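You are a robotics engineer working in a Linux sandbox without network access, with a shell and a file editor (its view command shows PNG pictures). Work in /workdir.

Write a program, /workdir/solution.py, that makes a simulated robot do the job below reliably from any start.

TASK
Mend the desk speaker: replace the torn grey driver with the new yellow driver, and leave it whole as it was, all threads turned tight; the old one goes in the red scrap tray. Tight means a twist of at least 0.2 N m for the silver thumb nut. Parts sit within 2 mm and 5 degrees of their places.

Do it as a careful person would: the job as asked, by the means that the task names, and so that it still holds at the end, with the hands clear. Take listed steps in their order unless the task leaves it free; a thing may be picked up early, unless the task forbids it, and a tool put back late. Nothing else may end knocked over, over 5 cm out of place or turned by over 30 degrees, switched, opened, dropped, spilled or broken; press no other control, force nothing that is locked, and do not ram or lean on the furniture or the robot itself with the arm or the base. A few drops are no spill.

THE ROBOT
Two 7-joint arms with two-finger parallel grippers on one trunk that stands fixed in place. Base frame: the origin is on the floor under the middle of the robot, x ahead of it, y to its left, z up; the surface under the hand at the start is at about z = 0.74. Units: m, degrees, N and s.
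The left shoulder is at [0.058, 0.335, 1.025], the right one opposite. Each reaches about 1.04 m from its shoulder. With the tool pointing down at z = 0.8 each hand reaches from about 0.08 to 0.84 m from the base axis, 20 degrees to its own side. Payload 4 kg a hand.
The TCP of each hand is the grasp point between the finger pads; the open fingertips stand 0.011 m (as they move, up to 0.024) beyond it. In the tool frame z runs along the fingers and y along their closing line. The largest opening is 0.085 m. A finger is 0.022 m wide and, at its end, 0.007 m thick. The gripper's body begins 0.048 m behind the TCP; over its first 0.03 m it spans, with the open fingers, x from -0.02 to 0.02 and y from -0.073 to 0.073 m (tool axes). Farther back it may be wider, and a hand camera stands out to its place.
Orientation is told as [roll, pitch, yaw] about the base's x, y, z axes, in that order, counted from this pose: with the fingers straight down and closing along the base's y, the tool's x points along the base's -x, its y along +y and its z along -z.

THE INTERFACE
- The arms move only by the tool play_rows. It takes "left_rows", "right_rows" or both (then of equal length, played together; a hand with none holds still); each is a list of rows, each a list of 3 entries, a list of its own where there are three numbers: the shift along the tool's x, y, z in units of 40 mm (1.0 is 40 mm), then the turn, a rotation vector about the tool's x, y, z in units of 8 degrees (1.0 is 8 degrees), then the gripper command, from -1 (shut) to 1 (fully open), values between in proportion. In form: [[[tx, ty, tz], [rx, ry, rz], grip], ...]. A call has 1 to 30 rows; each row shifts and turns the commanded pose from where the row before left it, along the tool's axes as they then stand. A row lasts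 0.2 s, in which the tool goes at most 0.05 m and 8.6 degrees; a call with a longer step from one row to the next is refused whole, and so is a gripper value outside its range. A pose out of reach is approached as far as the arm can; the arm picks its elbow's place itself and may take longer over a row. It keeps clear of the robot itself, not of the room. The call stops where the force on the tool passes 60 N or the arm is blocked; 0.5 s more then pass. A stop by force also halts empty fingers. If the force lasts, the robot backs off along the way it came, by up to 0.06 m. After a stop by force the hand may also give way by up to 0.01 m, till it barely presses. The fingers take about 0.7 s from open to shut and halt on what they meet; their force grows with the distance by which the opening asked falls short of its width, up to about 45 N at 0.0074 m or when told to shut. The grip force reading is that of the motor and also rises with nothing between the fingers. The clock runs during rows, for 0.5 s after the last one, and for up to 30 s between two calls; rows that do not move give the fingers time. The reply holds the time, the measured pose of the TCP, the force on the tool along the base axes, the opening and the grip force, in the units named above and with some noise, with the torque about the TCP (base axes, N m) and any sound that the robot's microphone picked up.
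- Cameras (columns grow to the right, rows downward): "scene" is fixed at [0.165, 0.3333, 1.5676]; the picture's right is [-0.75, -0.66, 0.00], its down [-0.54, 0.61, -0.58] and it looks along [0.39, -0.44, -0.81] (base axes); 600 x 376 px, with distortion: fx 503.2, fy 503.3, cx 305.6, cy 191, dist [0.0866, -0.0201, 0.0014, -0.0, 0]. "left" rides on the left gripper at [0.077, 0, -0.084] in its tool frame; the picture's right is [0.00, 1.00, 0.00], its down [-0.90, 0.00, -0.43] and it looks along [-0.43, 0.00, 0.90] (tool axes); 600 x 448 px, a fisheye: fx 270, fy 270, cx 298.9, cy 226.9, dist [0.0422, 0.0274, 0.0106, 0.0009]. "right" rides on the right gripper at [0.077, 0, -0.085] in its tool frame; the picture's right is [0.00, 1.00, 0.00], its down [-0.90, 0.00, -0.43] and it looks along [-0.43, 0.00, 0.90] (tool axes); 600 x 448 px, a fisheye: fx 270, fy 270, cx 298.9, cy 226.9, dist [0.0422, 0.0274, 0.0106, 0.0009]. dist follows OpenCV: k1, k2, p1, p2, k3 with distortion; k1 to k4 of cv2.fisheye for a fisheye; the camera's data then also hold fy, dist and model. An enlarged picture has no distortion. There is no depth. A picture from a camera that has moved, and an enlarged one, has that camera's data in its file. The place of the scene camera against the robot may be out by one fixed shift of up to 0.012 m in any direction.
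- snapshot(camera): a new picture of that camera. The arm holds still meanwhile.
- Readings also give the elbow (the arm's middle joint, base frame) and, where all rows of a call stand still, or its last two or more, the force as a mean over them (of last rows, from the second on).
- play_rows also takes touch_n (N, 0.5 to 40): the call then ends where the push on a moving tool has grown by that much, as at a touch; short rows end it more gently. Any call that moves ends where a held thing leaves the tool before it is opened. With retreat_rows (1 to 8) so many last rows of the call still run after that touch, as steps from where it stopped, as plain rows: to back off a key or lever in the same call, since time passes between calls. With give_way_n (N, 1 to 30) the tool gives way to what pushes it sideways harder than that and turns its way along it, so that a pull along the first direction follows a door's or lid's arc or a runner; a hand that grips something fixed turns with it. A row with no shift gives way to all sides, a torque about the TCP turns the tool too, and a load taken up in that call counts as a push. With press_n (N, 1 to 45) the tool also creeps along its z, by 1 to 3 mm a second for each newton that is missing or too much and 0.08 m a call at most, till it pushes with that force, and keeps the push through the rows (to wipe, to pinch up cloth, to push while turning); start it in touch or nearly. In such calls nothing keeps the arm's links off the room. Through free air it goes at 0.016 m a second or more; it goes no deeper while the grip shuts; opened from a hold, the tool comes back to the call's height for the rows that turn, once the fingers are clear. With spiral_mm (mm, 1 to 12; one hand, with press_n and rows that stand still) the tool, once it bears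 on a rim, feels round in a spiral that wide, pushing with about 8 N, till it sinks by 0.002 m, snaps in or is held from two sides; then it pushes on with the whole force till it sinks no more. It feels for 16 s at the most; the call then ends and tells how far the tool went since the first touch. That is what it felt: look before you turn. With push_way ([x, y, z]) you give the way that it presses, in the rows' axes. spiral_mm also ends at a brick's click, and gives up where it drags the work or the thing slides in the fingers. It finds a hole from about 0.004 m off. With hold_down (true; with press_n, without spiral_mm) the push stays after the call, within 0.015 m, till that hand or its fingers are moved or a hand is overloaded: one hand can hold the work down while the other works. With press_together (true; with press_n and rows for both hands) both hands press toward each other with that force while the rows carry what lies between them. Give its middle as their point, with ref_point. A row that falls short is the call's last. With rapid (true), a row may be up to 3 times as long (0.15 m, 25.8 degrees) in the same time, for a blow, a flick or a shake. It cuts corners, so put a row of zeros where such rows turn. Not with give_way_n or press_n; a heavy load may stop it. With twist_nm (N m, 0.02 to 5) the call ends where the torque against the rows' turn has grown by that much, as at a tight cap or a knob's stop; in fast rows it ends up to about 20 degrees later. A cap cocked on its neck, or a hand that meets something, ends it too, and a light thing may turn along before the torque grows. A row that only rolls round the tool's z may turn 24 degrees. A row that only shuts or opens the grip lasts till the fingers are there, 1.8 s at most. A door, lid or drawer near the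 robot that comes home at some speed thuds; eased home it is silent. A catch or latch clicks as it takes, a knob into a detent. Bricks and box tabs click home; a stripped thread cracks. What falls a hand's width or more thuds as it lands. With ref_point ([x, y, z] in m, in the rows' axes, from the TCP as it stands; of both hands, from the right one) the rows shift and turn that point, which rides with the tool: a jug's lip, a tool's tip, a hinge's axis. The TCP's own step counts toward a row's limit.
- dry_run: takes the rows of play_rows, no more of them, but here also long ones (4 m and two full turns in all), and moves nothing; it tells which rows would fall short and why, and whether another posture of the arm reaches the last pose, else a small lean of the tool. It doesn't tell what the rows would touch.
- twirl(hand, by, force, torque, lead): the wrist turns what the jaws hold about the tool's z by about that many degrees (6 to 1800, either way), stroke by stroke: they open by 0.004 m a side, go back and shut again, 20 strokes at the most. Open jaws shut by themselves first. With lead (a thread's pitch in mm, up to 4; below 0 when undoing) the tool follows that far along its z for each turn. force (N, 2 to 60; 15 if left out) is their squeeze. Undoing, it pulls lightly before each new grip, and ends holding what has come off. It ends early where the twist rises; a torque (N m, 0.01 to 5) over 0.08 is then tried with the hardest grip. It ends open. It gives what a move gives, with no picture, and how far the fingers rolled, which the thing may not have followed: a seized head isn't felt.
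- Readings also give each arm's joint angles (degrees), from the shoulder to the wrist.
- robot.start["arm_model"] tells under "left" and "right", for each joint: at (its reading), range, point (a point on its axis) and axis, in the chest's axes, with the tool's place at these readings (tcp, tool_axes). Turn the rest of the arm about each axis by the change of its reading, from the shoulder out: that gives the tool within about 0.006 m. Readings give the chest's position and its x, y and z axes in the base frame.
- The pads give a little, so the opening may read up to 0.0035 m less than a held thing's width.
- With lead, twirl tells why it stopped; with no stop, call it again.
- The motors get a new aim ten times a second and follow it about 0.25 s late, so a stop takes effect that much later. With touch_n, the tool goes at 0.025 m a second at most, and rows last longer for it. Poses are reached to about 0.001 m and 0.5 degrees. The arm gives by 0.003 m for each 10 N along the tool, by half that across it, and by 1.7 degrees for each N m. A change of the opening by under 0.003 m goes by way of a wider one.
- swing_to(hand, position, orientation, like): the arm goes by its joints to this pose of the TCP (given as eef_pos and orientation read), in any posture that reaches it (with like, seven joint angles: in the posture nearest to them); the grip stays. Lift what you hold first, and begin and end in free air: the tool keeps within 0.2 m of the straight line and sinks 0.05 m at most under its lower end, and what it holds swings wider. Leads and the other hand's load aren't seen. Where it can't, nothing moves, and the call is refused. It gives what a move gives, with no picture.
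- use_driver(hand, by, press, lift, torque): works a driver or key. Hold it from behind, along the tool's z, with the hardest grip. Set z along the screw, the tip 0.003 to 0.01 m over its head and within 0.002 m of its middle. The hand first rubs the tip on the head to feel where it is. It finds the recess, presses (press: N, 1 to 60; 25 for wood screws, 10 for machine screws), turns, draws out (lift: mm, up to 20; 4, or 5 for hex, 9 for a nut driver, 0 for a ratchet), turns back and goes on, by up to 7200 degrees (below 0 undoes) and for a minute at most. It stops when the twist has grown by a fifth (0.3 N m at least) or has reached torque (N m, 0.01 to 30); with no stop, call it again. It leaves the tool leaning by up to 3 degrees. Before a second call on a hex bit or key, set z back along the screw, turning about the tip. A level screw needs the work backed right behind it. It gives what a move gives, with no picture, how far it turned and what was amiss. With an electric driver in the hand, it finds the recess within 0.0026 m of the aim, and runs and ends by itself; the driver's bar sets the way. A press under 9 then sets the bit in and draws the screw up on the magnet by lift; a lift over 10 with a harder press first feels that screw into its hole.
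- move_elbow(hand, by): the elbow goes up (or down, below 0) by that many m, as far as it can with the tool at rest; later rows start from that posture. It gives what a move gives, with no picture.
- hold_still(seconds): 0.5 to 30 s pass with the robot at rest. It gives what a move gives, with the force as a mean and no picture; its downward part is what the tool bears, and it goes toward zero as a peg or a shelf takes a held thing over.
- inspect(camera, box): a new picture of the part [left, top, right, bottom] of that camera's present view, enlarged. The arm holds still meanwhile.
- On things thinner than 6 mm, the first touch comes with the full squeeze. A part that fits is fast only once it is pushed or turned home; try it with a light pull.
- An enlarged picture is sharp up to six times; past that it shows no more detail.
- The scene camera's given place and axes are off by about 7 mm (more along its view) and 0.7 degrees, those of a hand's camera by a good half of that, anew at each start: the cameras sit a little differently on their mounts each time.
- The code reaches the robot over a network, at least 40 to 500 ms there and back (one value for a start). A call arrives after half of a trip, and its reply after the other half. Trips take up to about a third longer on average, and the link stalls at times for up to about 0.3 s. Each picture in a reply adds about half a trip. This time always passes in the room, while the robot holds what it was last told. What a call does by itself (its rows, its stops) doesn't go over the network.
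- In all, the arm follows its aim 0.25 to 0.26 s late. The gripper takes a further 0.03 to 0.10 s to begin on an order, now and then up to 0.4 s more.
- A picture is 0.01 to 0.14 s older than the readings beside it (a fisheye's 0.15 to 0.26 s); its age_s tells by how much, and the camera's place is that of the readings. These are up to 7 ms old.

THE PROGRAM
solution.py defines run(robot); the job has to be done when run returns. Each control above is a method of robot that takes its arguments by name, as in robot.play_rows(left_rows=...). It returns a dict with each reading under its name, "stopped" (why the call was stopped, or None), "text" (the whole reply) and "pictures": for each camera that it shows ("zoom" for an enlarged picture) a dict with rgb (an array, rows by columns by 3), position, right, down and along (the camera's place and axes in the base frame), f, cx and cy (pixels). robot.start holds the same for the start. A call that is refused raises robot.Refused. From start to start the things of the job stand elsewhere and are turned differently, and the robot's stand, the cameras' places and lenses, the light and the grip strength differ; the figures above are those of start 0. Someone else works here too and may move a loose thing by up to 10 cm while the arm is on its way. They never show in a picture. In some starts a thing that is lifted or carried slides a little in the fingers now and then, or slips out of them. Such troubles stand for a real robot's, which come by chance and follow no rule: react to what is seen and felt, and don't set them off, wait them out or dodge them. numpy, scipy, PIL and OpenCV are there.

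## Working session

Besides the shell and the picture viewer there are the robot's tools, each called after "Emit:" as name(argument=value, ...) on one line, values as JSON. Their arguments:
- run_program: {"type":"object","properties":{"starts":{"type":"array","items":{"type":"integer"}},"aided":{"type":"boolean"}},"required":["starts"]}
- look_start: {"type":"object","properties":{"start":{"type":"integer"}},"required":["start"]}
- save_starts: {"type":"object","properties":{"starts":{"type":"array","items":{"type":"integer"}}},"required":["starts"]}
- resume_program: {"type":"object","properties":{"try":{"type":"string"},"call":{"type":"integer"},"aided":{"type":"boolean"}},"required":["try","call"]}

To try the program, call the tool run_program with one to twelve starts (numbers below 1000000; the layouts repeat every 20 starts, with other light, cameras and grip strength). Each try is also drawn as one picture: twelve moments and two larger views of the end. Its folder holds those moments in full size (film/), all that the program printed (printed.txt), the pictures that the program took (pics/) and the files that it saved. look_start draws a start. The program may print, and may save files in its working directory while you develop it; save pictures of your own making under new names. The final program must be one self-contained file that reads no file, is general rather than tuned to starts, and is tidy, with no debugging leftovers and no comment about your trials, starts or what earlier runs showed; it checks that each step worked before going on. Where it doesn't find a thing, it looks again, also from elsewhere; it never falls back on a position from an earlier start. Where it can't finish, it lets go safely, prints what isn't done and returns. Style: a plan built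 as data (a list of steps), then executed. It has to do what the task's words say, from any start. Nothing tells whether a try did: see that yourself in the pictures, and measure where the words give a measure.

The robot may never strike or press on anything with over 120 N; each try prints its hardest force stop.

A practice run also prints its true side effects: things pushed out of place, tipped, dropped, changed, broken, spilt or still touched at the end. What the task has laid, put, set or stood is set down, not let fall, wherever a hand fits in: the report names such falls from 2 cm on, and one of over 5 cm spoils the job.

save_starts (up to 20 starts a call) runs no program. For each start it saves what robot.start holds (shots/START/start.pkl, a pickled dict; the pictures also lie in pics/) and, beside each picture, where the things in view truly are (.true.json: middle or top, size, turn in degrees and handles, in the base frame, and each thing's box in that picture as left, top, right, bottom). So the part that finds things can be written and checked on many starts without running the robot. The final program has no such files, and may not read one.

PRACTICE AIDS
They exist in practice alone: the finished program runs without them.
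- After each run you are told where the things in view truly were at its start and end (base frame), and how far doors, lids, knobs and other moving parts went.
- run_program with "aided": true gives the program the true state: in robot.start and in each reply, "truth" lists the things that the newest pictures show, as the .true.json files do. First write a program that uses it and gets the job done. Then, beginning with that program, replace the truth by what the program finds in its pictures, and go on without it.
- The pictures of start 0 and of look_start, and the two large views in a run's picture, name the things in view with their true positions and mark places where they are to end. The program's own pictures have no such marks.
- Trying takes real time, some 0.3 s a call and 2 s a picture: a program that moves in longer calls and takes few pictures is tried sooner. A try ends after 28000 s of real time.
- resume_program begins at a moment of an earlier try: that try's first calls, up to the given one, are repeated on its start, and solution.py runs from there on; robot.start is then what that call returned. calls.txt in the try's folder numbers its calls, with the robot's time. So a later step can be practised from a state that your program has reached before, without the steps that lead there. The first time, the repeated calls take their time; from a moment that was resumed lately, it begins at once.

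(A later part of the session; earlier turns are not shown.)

Emit:
run_program(starts=[291,292,293,294,295,296,297,298,299,300])

```text
start 291: the program ran to its end; ended at 1101 s after 573 calls; force stops 0; side effects: none; picture: runs/058_start291/film.png
truly, at the start (base frame, m): wooden speaker cabinet middle [0.393, -0.134, 0.796], turned -140.0 degrees; new yellow driver middle [0.374, -0.346, 0.758], turned -113.0 degrees; black clamp plate middle [0.412, -0.118, 0.82], turned -140.0 degrees; silver grille middle [0.412, -0.118, 0.826], turned -140.0 degrees; red rubber washer middle [0.447, -0.088, 0.835], turned -140.0 degrees; red rubber washer middle [0.376, -0.149, 0.835], turned -140.0 degrees; silver thumb nut middle [0.447, -0.088, 0.847], turned -140.0 degrees; silver thumb nut middle [0.376, -0.149, 0.847], turned -140.0 degrees; torn grey driver middle [0.412, -0.118, 0.8], turned -140.0 degrees; scrap top [0.51, 0.105, 0.744], turned -90.0 degrees; desk speaker leaflet middle [0.681, -0.184, 0.873], turned -87.0 degrees; red scrap tray middle [0.51, 0.105, 0.755], turned -90.0 degrees; press plate middle [0.495, 0.315, 0.757], turned -90.0 degrees
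truly, at the end (base frame, m): wooden speaker cabinet middle [0.391, -0.132, 0.796], turned -143.0 degrees; new yellow driver middle [0.411, -0.118, 0.8], turned -62.0 degrees; black clamp plate middle [0.41, -0.119, 0.82], turned -143.0 degrees; silver grille middle [0.41, -0.117, 0.826], turned -143.0 degrees; red rubber washer middle [0.447, -0.089, 0.835], turned -153.0 degrees; red rubber washer middle [0.372, -0.146, 0.835], turned -114.0 degrees; silver thumb nut middle [0.447, -0.089, 0.847], turned -116.0 degrees; silver thumb nut middle [0.373, -0.146, 0.847], turned -89.0 degrees; torn grey driver middle [0.508, 0.106, 0.762], turned -146.0 degrees; scrap top [0.51, 0.105, 0.744], turned -90.0 degrees; desk speaker leaflet middle [0.681, -0.184, 0.873], turned -87.0 degrees; yellow buffer middle [0.342, 0.45, 0.746], turned -90.0 degrees; black thumb nut middle [0.282, 0.439, 0.747], turned -90.0 degrees; yellow buffer middle [0.342, 0.505, 0.746], turned -90.0 degrees; black thumb nut middle [0.282, 0.501, 0.747], turned -90.0 degrees; red silicone pad middle [0.325, 0.305, 0.744], turned 0.0 degrees
install inner washer: stopped in row 12 (right hand): the held thing left the tool; the commanded pose is now the measured one
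The speaker is mended.

start 292: the program ran to its end; ended at 900 s after 511 calls; force stops 0; side effects: none; picture: runs/058_start292/film.png
truly, at the start (base frame, m): wooden speaker cabinet middle [0.392, -0.187, 0.796], turned -140.0 degrees; new yellow driver middle [0.449, -0.421, 0.758], turned -90.0 degrees; black clamp plate middle [0.41, -0.171, 0.82], turned -140.0 degrees; silver grille middle [0.41, -0.171, 0.826], turned -140.0 degrees; red rubber washer middle [0.446, -0.141, 0.835], turned -140.0 degrees; red rubber washer middle [0.374, -0.202, 0.835], turned -140.0 degrees; silver thumb nut middle [0.446, -0.141, 0.847], turned -140.0 degrees; silver thumb nut middle [0.374, -0.202, 0.847], turned -140.0 degrees; torn grey driver middle [0.41, -0.171, 0.8], turned -140.0 degrees; scrap top [0.51, 0.005, 0.744], turned -90.0 degrees; red scrap tray middle [0.51, 0.005, 0.755], turned -90.0 degrees; press plate middle [0.495, 0.215, 0.757], turned -90.0 degrees; desk speaker leaflet middle [0.682, -0.196, 0.873], turned -90.0 degrees; red silicone pad middle [0.325, 0.205, 0.744], turned 0.0 degrees
truly, at the end (base frame, m): wooden speaker cabinet middle [0.392, -0.186, 0.796], turned -140.0 degrees; new yellow driver middle [0.411, -0.171, 0.8], turned -28.0 degrees; black clamp plate middle [0.411, -0.17, 0.82], turned -140.0 degrees; silver grille middle [0.41, -0.171, 0.826], turned -141.0 degrees; red rubber washer middle [0.447, -0.141, 0.835], turned -136.0 degrees; red rubber washer middle [0.374, -0.201, 0.835], turned -143.0 degrees; silver thumb nut middle [0.447, -0.141, 0.847], turned -86.0 degrees; silver thumb nut middle [0.374, -0.201, 0.847], turned -83.0 degrees; torn grey driver middle [0.509, 0.005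, 0.762], turned -154.0 degrees; scrap top [0.51, 0.005, 0.744], turned -90.0 degrees; desk speaker leaflet middle [0.682, -0.196, 0.873], turned -90.0 degrees; red scrap tray middle [0.51, 0.005, 0.755], turned -90.0 degrees; yellow buffer middle [0.342, 0.405, 0.746], turned -90.0 degrees; black thumb nut middle [0.282, 0.401, 0.747], turned -90.0 degrees; yellow buffer middle [0.342, 0.35, 0.746], turned -90.0 degrees; black thumb nut middle [0.282, 0.339, 0.747], turned -90.0 degrees
The speaker is mended.

start 293: the program ran to its end; ended at 1013 s after 530 calls; force stops 0; side effects: none; picture: runs/058_start293/film.png
truly, at the start (base frame, m): wooden speaker cabinet middle [0.438, -0.146, 0.796], turned -122.0 degrees; new yellow driver middle [0.465, -0.349, 0.758], turned -97.0 degrees; black clamp plate middle [0.451, -0.126, 0.82], turned -122.0 degrees; silver grille middle [0.451, -0.126, 0.826], turned -122.0 degrees; red rubber washer middle [0.475, -0.086, 0.835], turned -122.0 degrees; red rubber washer middle [0.426, -0.166, 0.835], turned -122.0 degrees; silver thumb nut middle [0.475, -0.086, 0.847], turned -122.0 degrees; silver thumb nut middle [0.426, -0.166, 0.847], turned -122.0 degrees; torn grey driver middle [0.451, -0.126, 0.8], turned -122.0 degrees; scrap top [0.51, 0.105, 0.744], turned -90.0 degrees; red scrap tray middle [0.51, 0.105, 0.755], turned -90.0 degrees; press plate middle [0.495, 0.315, 0.757], turned -90.0 degrees; red silicone pad middle [0.325, 0.305, 0.744], turned 0.0 degrees; desk speaker leaflet middle [0.694, -0.125, 0.873], turned -89.0 degrees; yellow buffer middle [0.342, 0.45, 0.746], turned -90.0 degrees
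truly, at the end (base frame, m): wooden speaker cabinet middle [0.437, -0.145, 0.796], turned -122.0 degrees; new yellow driver middle [0.449, -0.125, 0.8], turned -97.0 degrees; black clamp plate middle [0.45, -0.126, 0.82], turned -122.0 degrees; silver grille middle [0.449, -0.124, 0.826], turned -122.0 degrees; red rubber washer middle [0.474, -0.085, 0.835], turned -90.0 degrees; red rubber washer middle [0.425, -0.165, 0.835], turned -137.0 degrees; silver thumb nut middle [0.474, -0.084, 0.847], turned -5.0 degrees; silver thumb nut middle [0.425, -0.164, 0.847], turned -116.0 degrees; torn grey driver middle [0.51, 0.099, 0.762], turned -111.0 degrees; scrap top [0.51, 0.105, 0.744], turned -90.0 degrees; desk speaker leaflet middle [0.694, -0.125, 0.873], turned -89.0 degrees; black thumb nut middle [0.282, 0.439, 0.747], turned -90.0 degrees; yellow buffer middle [0.342, 0.45, 0.746], turned -90.0 degrees; black thumb nut middle [0.282, 0.501, 0.747], turned -90.0 degrees; yellow buffer middle [0.342, 0.505, 0.746], turned -90.0 degrees; red scrap tray middle [0.51, 0.105, 0.755], turned -90.0 degrees
install new driver: stopped in row 9 (right hand): the held thing left the tool; the commanded pose is now the measured one
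The speaker is mended.

start 294: the program ran to its end; ended at 1058 s after 576 calls; force stops 0; side effects: none; picture: runs/058_start294/film.png
truly, at the start (base frame, m): wooden speaker cabinet middle [0.403, -0.348, 0.796], turned -68.0 degrees; new yellow driver middle [0.453, -0.466, 0.758], turned -91.0 degrees; black clamp plate middle [0.394, -0.325, 0.82], turned -68.0 degrees; silver grille middle [0.394, -0.325, 0.826], turned -68.0 degrees; red rubber washer middle [0.377, -0.282, 0.835], turned -68.0 degrees; red rubber washer middle [0.412, -0.369, 0.835], turned -68.0 degrees; silver thumb nut middle [0.377, -0.282, 0.847], turned -68.0 degrees; silver thumb nut middle [0.412, -0.369, 0.847], turned -68.0 degrees; torn grey driver middle [0.394, -0.325, 0.8], turned -68.0 degrees; scrap top [0.419, -0.073, 0.744], turned 180.0 degrees; desk speaker leaflet middle [0.646, -0.244, 0.873], turned -78.0 degrees; red scrap tray middle [0.419, -0.073, 0.755], turned 180.0 degrees; press plate middle [0.495, 0.215, 0.757], turned -90.0 degrees
truly, at the end (base frame, m): wooden speaker cabinet middle [0.4, -0.346, 0.796], turned -70.0 degrees; new yellow driver middle [0.392, -0.323, 0.8], turned -94.0 degrees; black clamp plate middle [0.391, -0.323, 0.82], turned -71.0 degrees; silver grille middle [0.392, -0.322, 0.826], turned -71.0 degrees; red rubber washer middle [0.376, -0.279, 0.835], turned -71.0 degrees; red rubber washer middle [0.408, -0.368, 0.835], turned -86.0 degrees; silver thumb nut middle [0.376, -0.279, 0.847], turned -45.0 degrees; silver thumb nut middle [0.407, -0.367, 0.847], turned -11.0 degrees; torn grey driver middle [0.418, -0.072, 0.762], turned -70.0 degrees; scrap top [0.419, -0.073, 0.744], turned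 180.0 degrees; yellow buffer middle [0.342, 0.405, 0.746], turned -90.0 degrees; black thumb nut middle [0.282, 0.401, 0.747], turned -90.0 degrees; desk speaker leaflet middle [0.646, -0.244, 0.873], turned -78.0 degrees; yellow buffer middle [0.342, 0.35, 0.746], turned -90.0 degrees; black thumb nut middle [0.282, 0.339, 0.747], turned -90.0 degrees; red scrap tray middle [0.419, -0.073, 0.755], turned 180.0 degrees
remove grille: stopped in row 8 (right hand): the held thing left the tool; the commanded pose is now the measured one
The speaker is mended.

start 295: the program ran to its end; ended at 873 s after 526 calls; force stops 0; side effects: none; picture: runs/058_start295/film.png
truly, at the start (base frame, m): wooden speaker cabinet middle [0.47, -0.215, 0.796], turned -107.0 degrees; new yellow driver middle [0.494, -0.365, 0.758], turned -103.0 degrees; black clamp plate middle [0.477, -0.192, 0.82], turned -107.0 degrees; silver grille middle [0.477, -0.192, 0.826], turned -107.0 degrees; red rubber washer middle [0.491, -0.147, 0.835], turned -107.0 degrees; red rubber washer middle [0.463, -0.237, 0.835], turned -107.0 degrees; silver thumb nut middle [0.491, -0.147, 0.847], turned -107.0 degrees; silver thumb nut middle [0.463, -0.237, 0.847], turned -107.0 degrees; torn grey driver middle [0.477, -0.192, 0.8], turned -107.0 degrees; scrap top [0.455, 0.035, 0.744], turned 58.0 degrees; red scrap tray middle [0.455, 0.035, 0.755], turned 58.0 degrees; desk speaker leaflet middle [0.681, -0.14, 0.873], turned -92.0 degrees; red silicone pad middle [0.325, 0.305, 0.744], turned 0.0 degrees; press plate middle [0.495, 0.315, 0.757], turned -90.0 degrees
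truly, at the end (base frame, m): wooden speaker cabinet middle [0.467, -0.214, 0.796], turned -108.0 degrees; new yellow driver middle [0.473, -0.191, 0.8], turned -102.0 degrees; black clamp plate middle [0.474, -0.19, 0.82], turned -108.0 degrees; silver grille middle [0.474, -0.19, 0.826], turned -108.0 degrees; red rubber washer middle [0.488, -0.146, 0.835], turned -97.0 degrees; red rubber washer middle [0.459, -0.235, 0.835], turned -85.0 degrees; silver thumb nut middle [0.488, -0.147, 0.847], turned -7.0 degrees; silver thumb nut middle [0.459, -0.236, 0.847], turned -56.0 degrees; torn grey driver middle [0.456, 0.036, 0.762], turned -102.0 degrees; scrap top [0.455, 0.035, 0.744], turned 58.0 degrees; desk speaker leaflet middle [0.681, -0.14, 0.873], turned -92.0 degrees; yellow buffer middle [0.342, 0.45, 0.746], turned -90.0 degrees; black thumb nut middle [0.282, 0.439, 0.747], turned -90.0 degrees; red scrap tray middle [0.455, 0.035, 0.755], turned 58.0 degrees; yellow buffer middle [0.342, 0.505, 0.746], turned -90.0 degrees; black thumb nut middle [0.282, 0.501, 0.747], turned -90.0 degrees
The speaker is mended.

start 296: the program ran to its end; ended at 885 s after 537 calls; force stops 0; side effects: none; picture: runs/058_start296/film.png
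truly, at the start (base frame, m): wooden speaker cabinet middle [0.511, -0.113, 0.796], turned -50.0 degrees; new yellow driver middle [0.65, -0.356, 0.758], turned -91.0 degrees; black clamp plate middle [0.496, -0.094, 0.82], turned -50.0 degrees; silver grille middle [0.496, -0.094, 0.826], turned -50.0 degrees; red rubber washer middle [0.465, -0.059, 0.835], turned -50.0 degrees; red rubber washer middle [0.526, -0.13, 0.835], turned -50.0 degrees; silver thumb nut middle [0.465, -0.059, 0.847], turned -50.0 degrees; silver thumb nut middle [0.526, -0.13, 0.847], turned -50.0 degrees; torn grey driver middle [0.496, -0.094, 0.8], turned -50.0 degrees; scrap top [0.56, 0.155, 0.744], turned -90.0 degrees; red scrap tray middle [0.56, 0.155, 0.755], turned -90.0 degrees; red silicone pad middle [0.375, 0.355, 0.744], turned 0.0 degrees; desk speaker leaflet middle [0.737, -0.052, 0.873], turned -91.0 degrees; press plate middle [0.545, 0.365, 0.757], turned -90.0 degrees
truly, at the end (base frame, m): wooden speaker cabinet middle [0.511, -0.111, 0.796], turned -50.0 degrees; new yellow driver middle [0.496, -0.093, 0.8], turned -95.0 degrees; black clamp plate middle [0.496, -0.093, 0.82], turned -50.0 degrees; silver grille middle [0.496, -0.093, 0.826], turned -50.0 degrees; red rubber washer middle [0.465, -0.057, 0.835], turned -50.0 degrees; red rubber washer middle [0.526, -0.129, 0.835], turned -46.0 degrees; silver thumb nut middle [0.466, -0.057, 0.847], turned 132.0 degrees; silver thumb nut middle [0.525, -0.129, 0.847], turned -52.0 degrees; torn grey driver middle [0.56, 0.156, 0.762], turned -51.0 degrees; scrap top [0.56, 0.155, 0.744], turned -90.0 degrees; black thumb nut middle [0.332, 0.489, 0.747], turned -90.0 degrees; desk speaker leaflet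 middle [0.737, -0.052, 0.873], turned -91.0 degrees; red silicone pad middle [0.375, 0.355, 0.744], turned 0.0 degrees; yellow buffer middle [0.392, 0.5, 0.746], turned -90.0 degrees; black thumb nut middle [0.332, 0.551, 0.747], turned -90.0 degrees; yellow buffer middle [0.392, 0.555, 0.746], turned -90.0 degrees
The speaker is mended.

start 297: the program ran to its end; ended at 937 s after 543 calls; force stops 0; side effects: none; picture: runs/058_start297/film.png
truly, at the start (base frame, m): wooden speaker cabinet middle [0.493, -0.196, 0.796], turned -128.0 degrees; new yellow driver middle [0.52, -0.348, 0.758], turned -110.0 degrees; black clamp plate middle [0.508, -0.177, 0.82], turned -128.0 degrees; silver grille middle [0.508, -0.177, 0.826], turned -128.0 degrees; red rubber washer middle [0.537, -0.141, 0.835], turned -128.0 degrees; red rubber washer middle [0.478, -0.214, 0.835], turned -128.0 degrees; silver thumb nut middle [0.537, -0.141, 0.847], turned -128.0 degrees; silver thumb nut middle [0.478, -0.214, 0.847], turned -128.0 degrees; torn grey driver middle [0.508, -0.177, 0.8], turned -128.0 degrees; scrap top [0.517, 0.079, 0.744], turned -58.0 degrees; red scrap tray middle [0.517, 0.079, 0.755], turned -58.0 degrees; desk speaker leaflet middle [0.732, 0.004, 0.873], turned -90.0 degrees; red silicone pad middle [0.375, 0.355, 0.744], turned 0.0 degrees
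truly, at the end (base frame, m): wooden speaker cabinet middle [0.493, -0.196, 0.796], turned -130.0 degrees; new yellow driver middle [0.508, -0.179, 0.8], turned -143.0 degrees; black clamp plate middle [0.508, -0.178, 0.82], turned -130.0 degrees; silver grille middle [0.509, -0.179, 0.826], turned -130.0 degrees; red rubber washer middle [0.538, -0.142, 0.835], turned -129.0 degrees; red rubber washer middle [0.478, -0.214, 0.835], turned -130.0 degrees; silver thumb nut middle [0.538, -0.142, 0.847], turned -88.0 degrees; silver thumb nut middle [0.478, -0.214, 0.847], turned -22.0 degrees; torn grey driver middle [0.519, 0.079, 0.762], turned -113.0 degrees; scrap top [0.517, 0.079, 0.744], turned -58.0 degrees; desk speaker leaflet middle [0.732, 0.004, 0.873], turned -90.0 degrees; black thumb nut middle [0.332, 0.489, 0.747], turned -90.0 degrees; red silicone pad middle [0.375, 0.355, 0.744], turned 0.0 degrees; yellow buffer middle [0.392, 0.5, 0.746], turned -90.0 degrees; black thumb nut middle [0.332, 0.551, 0.747], turned -90.0 degrees; red scrap tray middle [0.517, 0.079, 0.755], turned -58.0 degrees
The speaker is mended.

start 298: the program ran to its end; ended at 978 s after 548 calls; force stops 0; side effects: none; picture: runs/058_start298/film.png
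truly, at the start (base frame, m): wooden speaker cabinet middle [0.379, -0.212, 0.796], turned -73.0 degrees; new yellow driver middle [0.507, -0.368, 0.758], turned -89.0 degrees; black clamp plate middle [0.372, -0.189, 0.82], turned -73.0 degrees; silver grille middle [0.372, -0.189, 0.826], turned -73.0 degrees; red rubber washer middle [0.358, -0.144, 0.835], turned -73.0 degrees; red rubber washer middle [0.386, -0.234, 0.835], turned -73.0 degrees; silver thumb nut middle [0.358, -0.144, 0.847], turned -73.0 degrees; silver thumb nut middle [0.386, -0.234, 0.847], turned -73.0 degrees; torn grey driver middle [0.372, -0.189, 0.8], turned -73.0 degrees; scrap top [0.51, 0.055, 0.744], turned -90.0 degrees; red scrap tray middle [0.51, 0.055, 0.755], turned -90.0 degrees; desk speaker leaflet middle [0.695, -0.142, 0.873], turned -89.0 degrees; red silicone pad middle [0.325, 0.255, 0.744], turned 0.0 degrees
truly, at the end (base frame, m): wooden speaker cabinet middle [0.377, -0.211, 0.796], turned -72.0 degrees; new yellow driver middle [0.37, -0.189, 0.8], turned -77.0 degrees; black clamp plate middle [0.37, -0.189, 0.82], turned -72.0 degrees; silver grille middle [0.37, -0.189, 0.826], turned -73.0 degrees; red rubber washer middle [0.355, -0.144, 0.835], turned -90.0 degrees; red rubber washer middle [0.384, -0.234, 0.835], turned -66.0 degrees; silver thumb nut middle [0.355, -0.144, 0.847], turned 46.0 degrees; silver thumb nut middle [0.384, -0.233, 0.847], turned -17.0 degrees; torn grey driver middle [0.511, 0.059, 0.762], turned 37.0 degrees; scrap top [0.51, 0.055, 0.744], turned -90.0 degrees; yellow buffer middle [0.342, 0.4, 0.746], turned -90.0 degrees; yellow buffer middle [0.342, 0.455, 0.746], turned -90.0 degrees; black thumb nut middle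 [0.282, 0.451, 0.747], turned -90.0 degrees; black thumb nut middle [0.282, 0.389, 0.747], turned -90.0 degrees; red silicone pad middle [0.325, 0.255, 0.744], turned 0.0 degrees; red scrap tray middle [0.51, 0.055, 0.755], turned -90.0 degrees
install new driver: the new driver isn't where it was seen
The speaker is mended.

start 299: the program ran to its end; ended at 990 s after 559 calls; force stops 0; side effects: none; picture: runs/058_start299/film.png
truly, at the start (base frame, m): wooden speaker cabinet middle [0.433, -0.024, 0.796], turned -89.0 degrees; new yellow driver middle [0.513, -0.228, 0.758], turned -84.0 degrees; black clamp plate middle [0.433, 0.0, 0.82], turned -89.0 degrees; silver grille middle [0.433, 0.0, 0.826], turned -89.0 degrees; red rubber washer middle [0.433, -0.047, 0.835], turned -89.0 degrees; silver thumb nut middle [0.432, 0.047, 0.847], turned -89.0 degrees; silver thumb nut middle [0.433, -0.047, 0.847], turned -89.0 degrees; torn grey driver middle [0.433, 0.0, 0.8], turned -89.0 degrees; scrap top [0.56, 0.155, 0.744], turned -90.0 degrees; red scrap tray middle [0.56, 0.155, 0.755], turned -90.0 degrees; desk speaker leaflet middle [0.671, -0.142, 0.873], turned -91.0 degrees; red silicone pad middle [0.375, 0.355, 0.744], turned 0.0 degrees; press plate middle [0.545, 0.365, 0.757], turned -90.0 degrees; black thumb nut middle [0.332, 0.489, 0.747], turned -90.0 degrees; yellow buffer middle [0.392, 0.5, 0.746], turned -90.0 degrees
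truly, at the end (base frame, m): wooden speaker cabinet middle [0.433, -0.023, 0.796], turned -90.0 degrees; new yellow driver middle [0.433, 0.0, 0.8], turned -53.0 degrees; black clamp plate middle [0.434, 0.002, 0.82], turned -90.0 degrees; silver grille middle [0.434, 0.002, 0.826], turned -90.0 degrees; red rubber washer middle [0.434, 0.048, 0.835], turned -67.0 degrees; red rubber washer middle [0.433, -0.046, 0.835], turned -46.0 degrees; silver thumb nut middle [0.434, 0.048, 0.847], turned 81.0 degrees; silver thumb nut middle [0.433, -0.046, 0.847], turned -51.0 degrees; torn grey driver middle [0.561, 0.156, 0.762], turned -91.0 degrees; scrap top [0.56, 0.155, 0.744], turned -90.0 degrees; red scrap tray middle [0.56, 0.155, 0.755], turned -90.0 degrees; black thumb nut middle [0.332, 0.489, 0.747], turned -90.0 degrees; red silicone pad middle [0.375, 0.355, 0.744], turned 0.0 degrees; yellow buffer middle [0.392, 0.5, 0.746], turned -90.0 degrees; black thumb nut middle [0.332, 0.551, 0.747], turned -90.0 degrees; yellow buffer middle [0.392, 0.555, 0.746], turned -90.0 degrees
install clamp plate: stopped in row 6 (right hand): the held thing left the tool; the commanded pose is now the measured one
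The speaker is mended.

start 300: the program ran to its end; ended at 1413 s after 990 calls; force stops 0; side effects: none; picture: runs/058_start300/film.png
truly, at the start (base frame, m): wooden speaker cabinet middle [0.513, -0.054, 0.796], turned -93.0 degrees; new yellow driver middle [0.542, -0.27, 0.758], turned -107.0 degrees; black clamp plate middle [0.514, -0.03, 0.82], turned -93.0 degrees; silver grille middle [0.514, -0.03, 0.826], turned -93.0 degrees; red rubber washer middle [0.516, 0.017, 0.835], turned -93.0 degrees; red rubber washer middle [0.511, -0.077, 0.835], turned -93.0 degrees; silver thumb nut middle [0.516, 0.017, 0.847], turned -93.0 degrees; silver thumb nut middle [0.511, -0.077, 0.847], turned -93.0 degrees; torn grey driver middle [0.514, -0.03, 0.8], turned -93.0 degrees; scrap top [0.61, 0.205, 0.744], turned -90.0 degrees; red scrap tray middle [0.61, 0.205, 0.755], turned -90.0 degrees; desk speaker leaflet middle [0.716, -0.103, 0.873], turned -89.0 degrees; red silicone pad middle [0.425, 0.405, 0.744], turned 0.0 degrees; press plate middle [0.595, 0.415, 0.757], turned -90.0 degrees
truly, at the end (base frame, m): wooden speaker cabinet middle [0.514, -0.054, 0.796], turned -93.0 degrees; new yellow driver middle [0.504, -0.235, 0.763], turned -125.0 degrees; black clamp plate middle [0.39, 0.058, 0.742], turned -60.0 degrees; silver grille middle [0.468, 0.161, 0.745], turned -40.0 degrees; red rubber washer middle [0.331, -0.02, 0.744], turned -90.0 degrees; red rubber washer middle [0.379, -0.171, 0.744], turned -74.0 degrees; silver thumb nut middle [0.371, -0.08, 0.747], turned -39.0 degrees; silver thumb nut middle [0.439, -0.2, 0.747], turned -105.0 degrees; torn grey driver middle [0.611, 0.205, 0.762],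 turned -108.0 degrees; scrap top [0.61, 0.205, 0.744], turned -90.0 degrees; desk speaker leaflet middle [0.735, -0.098, 0.873], turned -85.0 degrees; red silicone pad middle [0.425, 0.405, 0.744], turned 0.0 degrees; black thumb nut middle [0.382, 0.539, 0.747], turned -90.0 degrees; yellow buffer middle [0.442, 0.55, 0.746], turned -90.0 degrees; black thumb nut middle [0.382, 0.601, 0.747], turned -90.0 degrees; yellow buffer middle [0.442, 0.605, 0.746], turned -90.0 degrees
install new driver: the new driver isn't where it was seen
install new driver: stopped in row 8 (right hand): the held thing left the tool; the commanded pose is now the measured one
install new driver: the fingers met something over the new driver
install new driver: the fingers haven't closed on the new driver
install new driver: the arm fell short
install new driver: the arm fell short
install new driver: the fingers met something over the new driver
install new driver: the arm fell short
install new driver: the fingers met something over the new driver
install new driver: the fingers met something over the new driver
Not done: install new driver; install clamp plate; install grille; install inner washer; install outer washer; start nut inner nut; run down inner nut; start nut outer nut; level outer nut and inner nut; tighten outer nut; tighten inner nut; check inner nut; check outer nut; withdraw
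```

View /workdir/runs/057_start288/film.png

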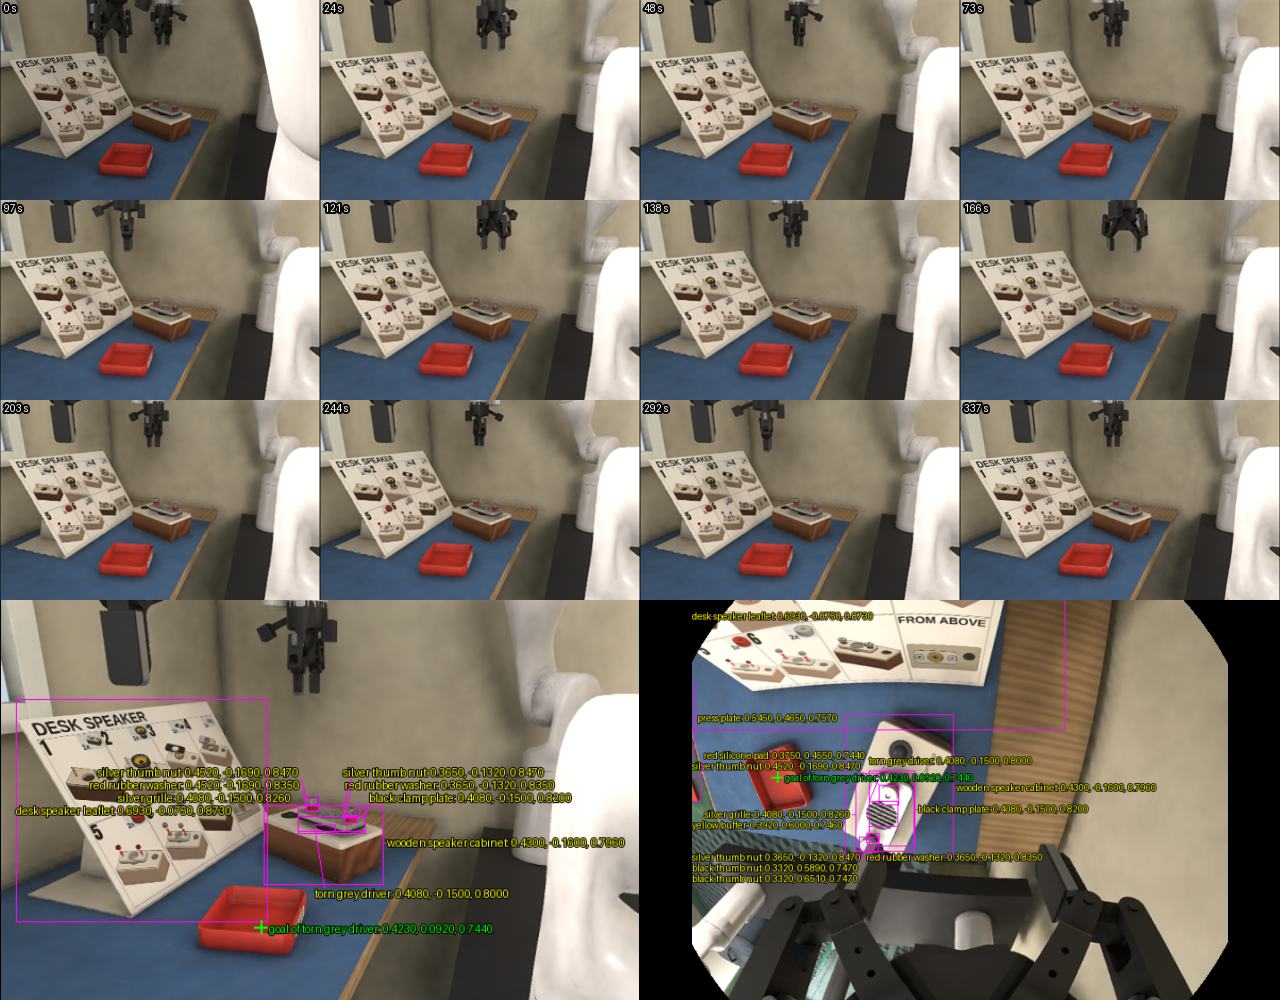

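View /workdir/runs/057_start290/film.png

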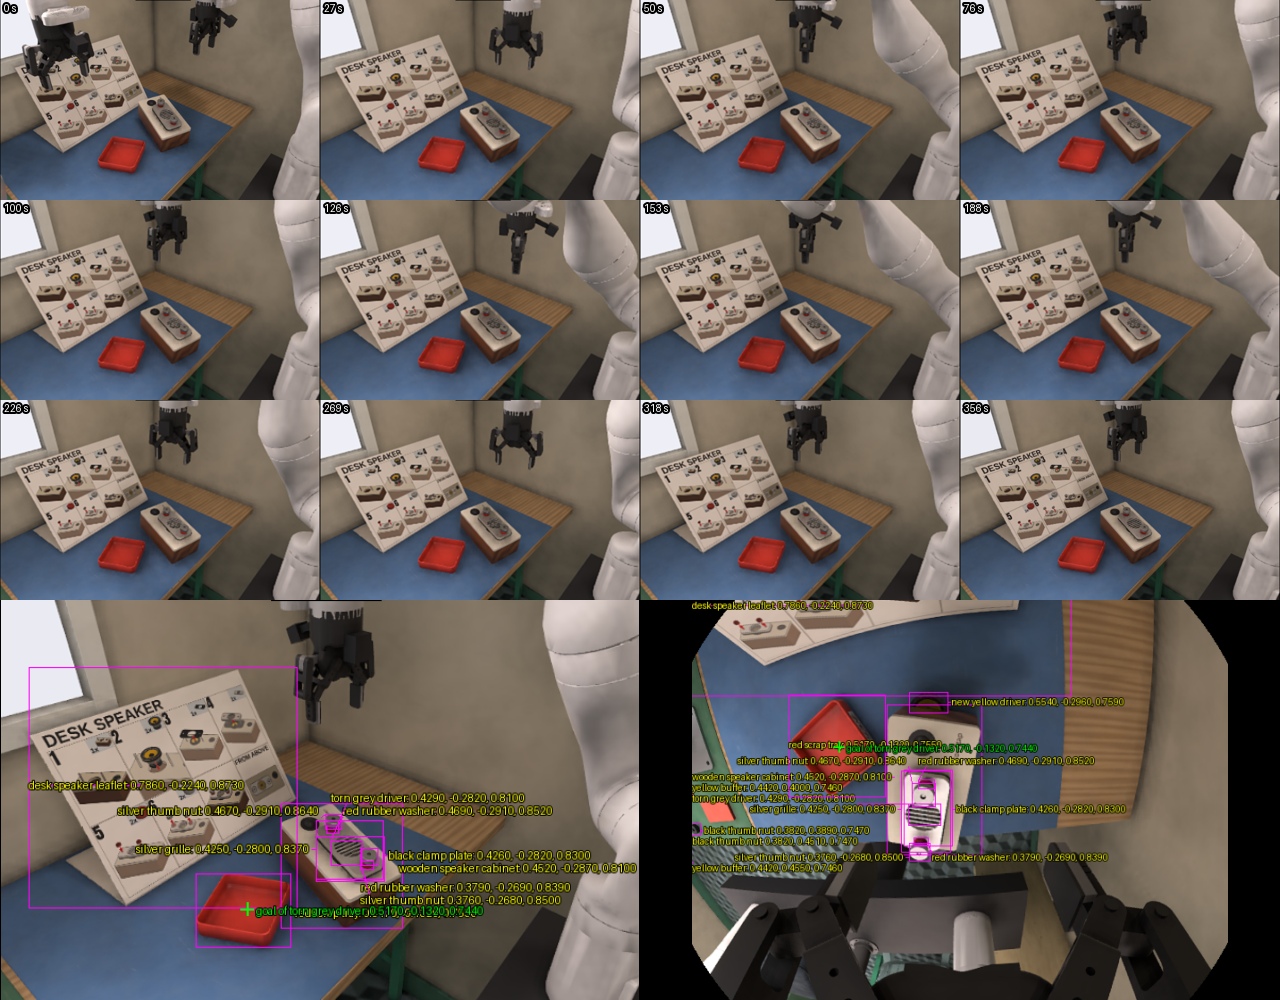

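View /workdir/runs/058_start300/film.png

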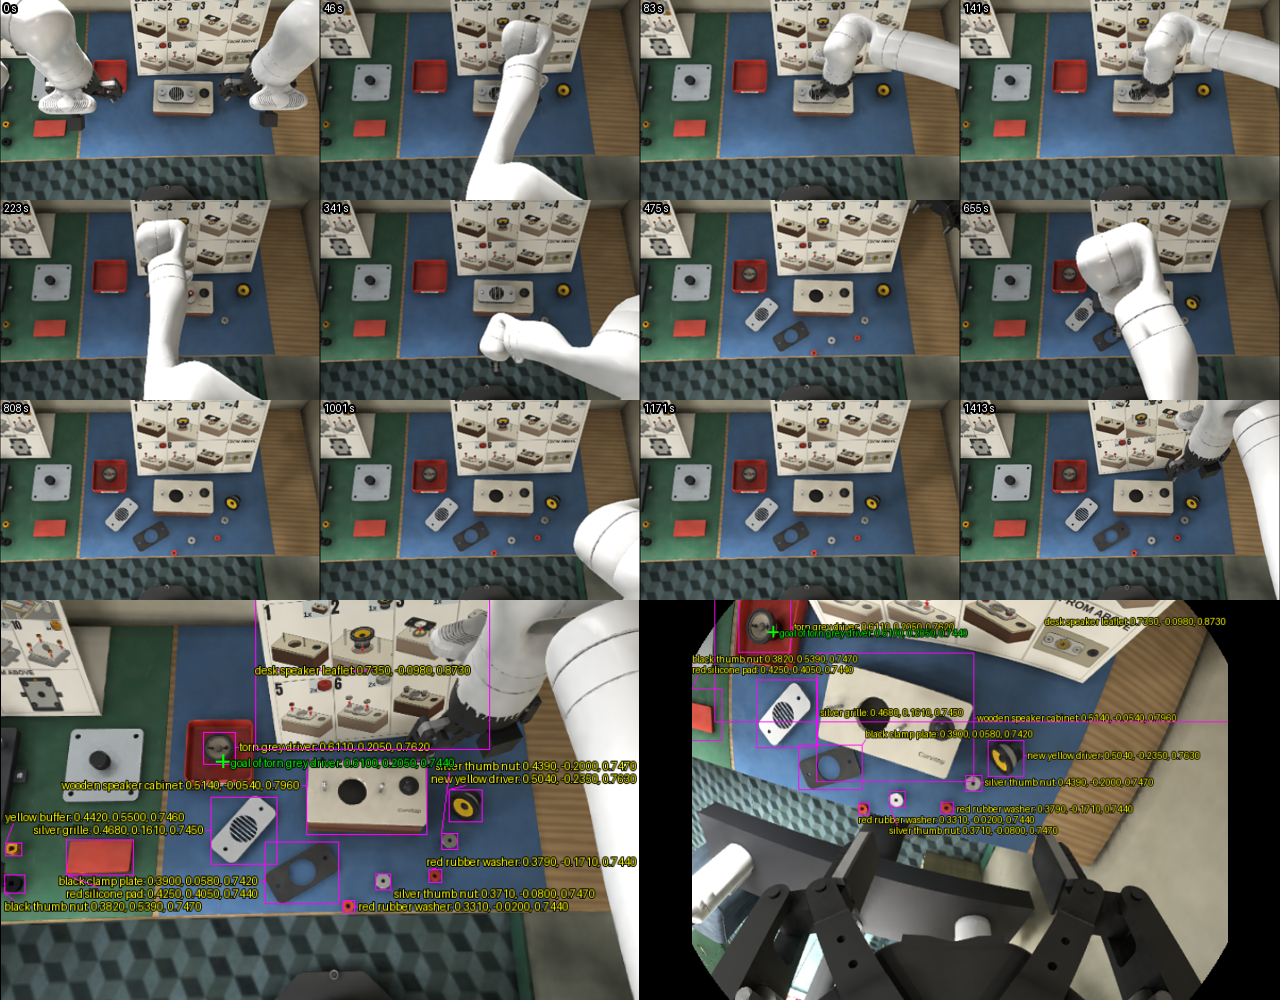

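```bash
cd /workdir; ls runs/058_start300; ls runs/058_start300/pics | wc -l; ls runs/058_start300/film; wc -l runs/058_start300/calls.txt; sed -n '285,330p' runs/058_start300/calls.txt | cut -c1-200; cat src/d_bench.py
```

```text
calls.txt
film
film.png
pics
printed.txt
solution.py
1204
00_0s.png
01_46s.png
02_83s.png
03_141s.png
04_223s.png
05_341s.png
06_475s.png
07_655s.png
08_808s.png
09_1001s.png
10_1171s.png
11_1413s.png
990 runs/058_start300/calls.txt
285 469.6 s inspect
286 470.3 s inspect
287 470.8 s inspect
288 471.6 s inspect
289 472.3 s inspect
290 473.3 s inspect
291 474.5 s inspect
292 477.9 s play_rows
293 477.9 s snapshot
294 478.2 s inspect
295 478.6 s inspect
296 478.9 s inspect
297 479.2 s inspect
298 484.1 s play_rows
299 485.4 s play_rows
300 490.6 s play_rows
301 492.3 s play_rows
302 494.5 s play_rows
303 495.5 s play_rows
304 500.7 s play_rows
305 500.8 s snapshot
306 505.2 s play_rows
307 505.3 s snapshot
308 509.2 s play_rows
309 509.6 s snapshot
310 512.9 s play_rows
311 513.0 s snapshot
312 516.1 s play_rows
313 516.2 s snapshot
314 519.7 s play_rows
315 519.8 s snapshot
316 523.9 s play_rows
317 524.0 s snapshot
318 528.1 s play_rows
319 528.2 s snapshot
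320 532.7 s play_rows
321 532.8 s snapshot
322 533.0 s inspect
323 533.7 s inspect
324 534.2 s inspect
325 534.9 s inspect
326 535.5 s inspect
327 537.2 s inspect
328 537.9 s inspect
329 539.4 s inspect
330 539.8 s inspect


# ---------------------------------------------------------------- room on the bench

FREE_YAWS = (-335, -190)  # counted from the bearing; they keep the wrist off its stops and the elbow inboard
SLACK = 0.013             # the open fingers stand this much wider than the thing they take
LEAFLET_SLOPE = 2.75


def hand_discs(width, tilt=0, offset=0, twist=0):
    """Discs that bound the open hand and its line of sight: height over the fingertips, tool x, tool y, radius."""
    half = (width + SLACK) / 2
    side = [(0.002, 0, half, 0.012), (0.03, 0, half + 0.018, 0.016), (0.055, 0, 0.055, 0.022)]
    middle = [(0.03, 0.02, 0, 0.012), (0.06, 0.04, 0, 0.015), (0.085, 0.08, 0, 0.03), (0.085, 0, 0, 0.05),
              (0.17, 0, 0, 0.075), (0.33, 0, 0, 0.075)]
    cos, sin = heading(tilt)
    return [(h * cos + x * sin - (r - 0.011) * abs(sin), *turned(-twist)[:2, :2] @ (x * cos - h * sin + offset, y), r)
            for h, x, y, r in side + [(h, x, -y, r) for h, x, y, r in side] + middle]


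def in_reach(places, slant):
    """Whether the wrist of a hand that slants some way keeps a fair distance from the shoulder, and off the wall."""
    wrist = places[..., :2] - SHOULDER + 0.31 * slant
    distance, outward = np.linalg.norm(wrist, axis=-1), np.minimum(places[..., 1] - SHOULDER[1], 0.07) - wrist[..., 1]
    return (distance > 0.28) & (distance < 0.68) & (outward < 0.01)


class Bench:
    """A map of the table top, made from the pictures."""
    CELL = 0.005

    def __init__(self):
        xs, ys = np.arange(0.05, 1.0, self.CELL), np.arange(-0.9, 0.55, self.CELL)
        self.points = np.dstack(np.broadcast_arrays(xs[:, None], ys, TABLE))
        self.mat, self.bare, self.ever_bare = np.zeros((3, len(xs), len(ys)), bool)

    def update(self, view, mount):
        """Note where a view shows the bare mat, or the bare wood beside it."""
        colours = chart(view, mount, self.points)
        seen = colours["seen"] & (np.linalg.norm(self.points - view.position, axis=-1) < 0.62)
        mat = ndimage.binary_opening(colours["bare"], np.ones((3, 3)))
        self.mat |= mat & seen
        bare = ndimage.binary_closing(mat | (colours["wood"] & (self.past_mat() > -0.015)), np.ones((1, 4)))
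        self.bare[seen] = bare[seen]
        self.ever_bare |= bare & seen

    @property
    def edge(self):
        """The y at which the mat ends on the right; until that has been seen, the shoulder's."""
        return self.points[0, np.argmax(self.mat.sum(0) > 20), 1] if self.mat.any() else SHOULDER[1]

    def past_mat(self):
        """How far each column of the map lies to the right of the mat."""
        return self.edge - self.points[0, :, 1]

    def open_ground(self, boxes):
        """Where the map has shown bare ground, or a low one of these boxes, or the rim of a tall one."""
        ground = self.ever_bare.copy()
        for pose, size in boxes:
            ground |= covers(pose, np.add(size, 0.04), self.points)
        return ndimage.binary_closing(ground, iterations=4)

    def cells(self, places):
        """The map's indices of some places."""
        cells = np.round((places[..., :2] - self.points[0, 0, :2]) / self.CELL).astype(int)
        return tuple(np.moveaxis(np.clip(cells, 0, np.array(self.mat.shape) - 1), -1, 0))

    def strays(self, view, mount, boxes, colour):
        """Places on open ground where a view shows a patch of some colour that isn't one of these boxes."""
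        points = ndimage.zoom(self.points, (2, 2, 1), order=1)
        colours = chart(view.without([(pose, np.add(size, 0.004)) for pose, size in boxes], mount), mount, points)
        ground = ndimage.binary_erosion(self.open_ground(boxes), iterations=2)[self.cells(points)]
        patches = ground & colours["seen"] & colours[colour] & ~colours["wood"]
        labels, count = ndimage.label(ndimage.gaussian_filter(1.0 * patches, 2) > 0.42)
        return [points[labels == label].mean(0) for label in range(1, count + 1)]

    def heights(self, boxes):
        """How tall things stand, given the known ones as poses and sizes.

        What has never shown as bare is taken to be tall, and to lean back as a standing leaflet does.
        The wall is a little way past the mat.
        """
        known, ground = 1.0 * (self.past_mat() > 0.16), self.ever_bare.copy()
        for pose, size in boxes:
            known = np.maximum(known, size[2] * covers(pose, size, self.points))
            ground |= covers(pose, np.add(size, 0.03), self.points)
        rows = np.arange(len(ground))[:, None]
        last = np.maximum.accumulate(np.where(ground, rows, -1), axis=0)
        slope = np.where(last < 0, 0, np.minimum(LEAFLET_SLOPE * self.CELL * (rows - last), 0.27))
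        return np.maximum(known, ndimage.grey_opening(slope, (1, 4)))

    def clearance(self, heights, discs, tip, places, yaws):
        """The least distance of the discs from anything as tall as they are, by yaw and place."""
        def room(free):
            return (ndimage.distance_transform_edt(free) - ndimage.distance_transform_edt(~free)) * self.CELL

        rooms = {rise: room(heights <= max(tip + rise, 0)) for rise in {disc[0] for disc in discs}}
        least = np.inf
        for rise, x, y, radius in discs:
            centres = places + (y * heading(yaws + 90) - x * heading(yaws)).T[:, None]
            least = np.minimum(least, rooms[rise][self.cells(centres)] - radius)
        return least

    def best_yaw(self, boxes, kind, pose, wish):
        """The yaw that leaves the hand room at a thing and lies closest to a wish."""
        yaws = bearing(pose) + np.arange(FREE_YAWS[0], FREE_YAWS[1] + 1, 5)
        heights = self.heights([*boxes, (pose, (*kind.size[:2], 0))])
        room = self.clearance(heights, hand_discs(kind.size[1]), pose[2] + kind.grip - TABLE, pose[None, :2], yaws)
        return yaws[np.argmax(np.minimum(room[:, 0], 0.02) - 2e-5 * abs(yaws - wish))]

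    def plots(self, boxes, kinds, near, wish, stances):
        """A place of bare mat for each of these kinds of thing, as a pose with the hand's yaw; None if there is none.

        The hand can take each of these stances there: a tilt, an offset along the tool's x and a twist.
        """
        heights = np.maximum(self.heights(boxes), np.where(self.ever_bare, 0.02, 0.001) * ~self.bare)
        places = self.points[::2, ::2, :2][(self.bare & self.mat)[::2, ::2]]
        yaws = np.arange(-390.0, -60.0, 10)
        relative = yaws[:, None] - bearing(places.T)
        allowed = np.all([in_reach(places, heading(tilt)[1] * heading(yaws + twist).T[:, None])
                          for tilt, _, twist in stances], 0)
        cost = np.linalg.norm(places - near[:2], axis=1) + 3e-4 * abs(yaws - wish)[:, None]
        cost[~allowed | (places[:, 1] > 0.17) | (relative < FREE_YAWS[0]) | (relative > FREE_YAWS[1])] = np.inf
        found = []
        for kind in kinds:
            length, width, _ = kind.size
            body = [(-kind.grip, x * (length - width) / 2, 0, width / 2 + 0.004) for x in (-1, 0, 1)]
            discs = [disc for stance in stances for disc in hand_discs(width, *stance)] + body
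            room = self.clearance(heights, discs, kind.grip, places, yaws)
            on_mat = self.clearance(1.0 * ~self.mat, body, kind.grip, places, yaws)
            total = np.where(room > 0.003, cost - 12 * np.minimum(room, 0.024) - 5 * np.minimum(on_mat, 0.01), np.inf)
            if not np.isfinite(total).any():
                found.append(None)
                continue
            turn, place = np.unravel_index(total.argmin(), total.shape)
            found.append(np.array([*places[place], TABLE, 0, 0, yaws[turn]]))
            heights = np.maximum(heights, 0.02 * covers(found[-1], (length + 0.01, width + 2 * SLACK), self.points))
        return found


# ---------------------------------------------------------------- getting at fallen parts

FORWARD, BACK = -30, 50   # the hand's utmost tilts near the table
WAY_YAWS = (-340, -130)   # the yaws, counted from the bearing, at which the hand can come


@dataclass
class Way:
    """How the hand comes at a fallen part."""
    tip: np.ndarray    # the point between the closed fingertips
    yaw: float
    tilt: float
    cant: float
    width: float       # of what they close on
    opening: float
    rank: float        # how much speaks against it
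    leaving: float = 0  # the tilt at which the part is then set down

    @property
    def lean(self):
        return lean_for(self.tip, self.tip[2] + 0.03)

    @property
    def axes(self):
        return attitude(self.tip, self.yaw, self.lean, self.tilt, self.cant)

    @property
    def reachable(self):
        return np.hypot(self.tilt, self.cant) < 6 or in_reach(self.tip, -self.axes[:2, 2])

    def resembles(self, other):
        return np.linalg.norm(self.tip - other.tip) < 0.012 and np.linalg.norm(self.axes - other.axes) < 0.5

    def body(self):
        """Points all over the hand."""
        back, x, y, side = np.meshgrid(np.arange(0, 0.066, 0.005), np.linspace(-1, 1, 5), (0, 0.5, 1), (-1, 1))
        x = x * np.interp(back, (0.025, 0.045), (0.011, 0.0195))
        y = side * (self.opening / 2 + y * np.interp(back, (0.003, 0.025, 0.045), (0.008, 0.015, 0.031)))
        blocks = [np.array([x, y, back]),                                 # fingers
                  np.mgrid[-0.02:0.02:5j, -0.07:0.07:15j, 0.065:0.1:3j],  # knuckles
                  np.mgrid[-0.04:0.04:9j, -0.04:0.04:9j, 0.095:0.33:8j],  # wrist
                  np.mgrid[0.05:0.1:6j, -0.025:0.025:6j, 0.09:0.13:3j]]   # camera
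        return self.tip + np.hstack([block.reshape(3, -1) for block in blocks]).T * (1, 1, -1) @ self.axes.T


def round_ways(kind, pose):
    """Ways to take a round part by its band, as deep as the ground allows; at best they turn it more nearly upright."""
    yaws = nearest(pose[5], bearing(pose) + WAY_YAWS[0] + 2.5, 5) + np.arange(0, np.ptp(WAY_YAWS), 5)
    askew = np.round(abs(nearest(yaws - pose[5], 0)))
    if pose[4] == UPSIDE_DOWN:
        turns, moves = [(yaws, FORWARD, BACK)], [yaws]
    elif pose[4]:
        turns = [(yaws[askew == 0], 0, BACK), (yaws[askew == 180], BACK + FORWARD, FORWARD)]
        moves = [yaws[askew % 180 == 0], yaws[askew % 180 == 90], yaws[askew % 90 != 0]]
    else:
        turns, moves = [], [yaws]
    radii, heights, rise = section(kind, pose[4])
    band, width = (0.0, 2 * np.interp(0, heights, radii)) if pose[4] else (kind.grip + 0.004, kind.size[1])
    dodges = [(move, tilt, tilt) for move in moves for tilt in (0, 12, -12, 24, -24)]
    for rank, (choice, tilt, leaving) in enumerate(turns + dodges):
        cos, sin = heading(tilt)
        sidestep = -0.004 * np.sign(tilt) * (tilt == leaving)
        depth = min(0.004, (rise + band - 0.0007 - (0.011 + abs(sidestep)) * abs(sin)) / cos)
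        for yaw in choice:
            endwise = pose[4] % 180 and abs(nearest(yaw - pose[5], 0, 180)) > 2
            tip = pose[:3] + (0, 0, band) + attitude(pose, yaw, 0, tilt, 0) @ (sidestep, 0, depth)
            yield Way(tip, yaw, tilt, 0, width, width + SLACK + 0.01 * bool(endwise), rank, leaving)


def next_stances(pose, way):
    """The stances in which the hand will come to turn a toppled round part that it has only moved so far."""
    if not pose[4] or way.tilt != way.leaving:
        return []
    if pose[4] == UPSIDE_DOWN:
        return [(FORWARD, 0, 0)]
    return [(0, 0, pose[5] - way.yaw), (BACK + FORWARD, 0, pose[5] - way.yaw + 180)]


def flat_ways(kind, pose):
    """Ways to take a flat part across its width, however it slants."""
    _, width, height = kind.size
    for end, dodge, along, depth in product((0, 180), (0, 15, -15, 30, -30, 45), (0, 0.018, -0.018, 0.036, -0.036),
                                            {0.007, min(0.007, height)}):
        axes = axes_of(pose) @ turned(end, dodge)
        cant, tilt, yaw = angles(axes)
        tip = placed(np.array([along, 0, height - depth + 0.011 * abs(heading(dodge)[1])]), pose)
        yaw = nearest(yaw, bearing(tip) + np.mean(WAY_YAWS))
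        if WAY_YAWS[0] < yaw - bearing(tip) < WAY_YAWS[1]:
            rank = (abs(dodge) + abs(tilt)) / 30 + abs(along) / 0.018 + 0.01 / depth
            yield Way(tip, yaw, tilt, cant, width, width + SLACK, rank, dodge)


def pressing_ways(point):
    """Ways to set the shut fingertips on a point."""
    for yaw, tilt in product(bearing(point) + np.arange(*WAY_YAWS, 10), (0, 12, -12, 24, -24)):
        yield Way(point + (0, 0, 0.011 * abs(heading(tilt)[1])), yaw, tilt, 0, 0, 0, abs(tilt) / 12)


def room_for(points, solids):
    """How far each set of points keeps from the table and from some solids; a square one stands for a round one.

    Height counts tenfold, since the hand feels its way down.
    """
    room = 10 * (points[..., 2] + 0.001 - TABLE)
    for pose, size in solids:
        local = abs((points[..., :2] - pose[:2]) @ turned(pose[5])[:2, :2])
        half = np.divide(size[:2], 2)
        aside = np.linalg.norm(local, axis=-1) - half[0] if half[0] == half[1] else (local - half).max(-1)
        room = np.minimum(room, np.maximum(aside, 10 * (points[..., 2] + 0.001 - pose[2] - size[2])))
    return room.min(-1)
```

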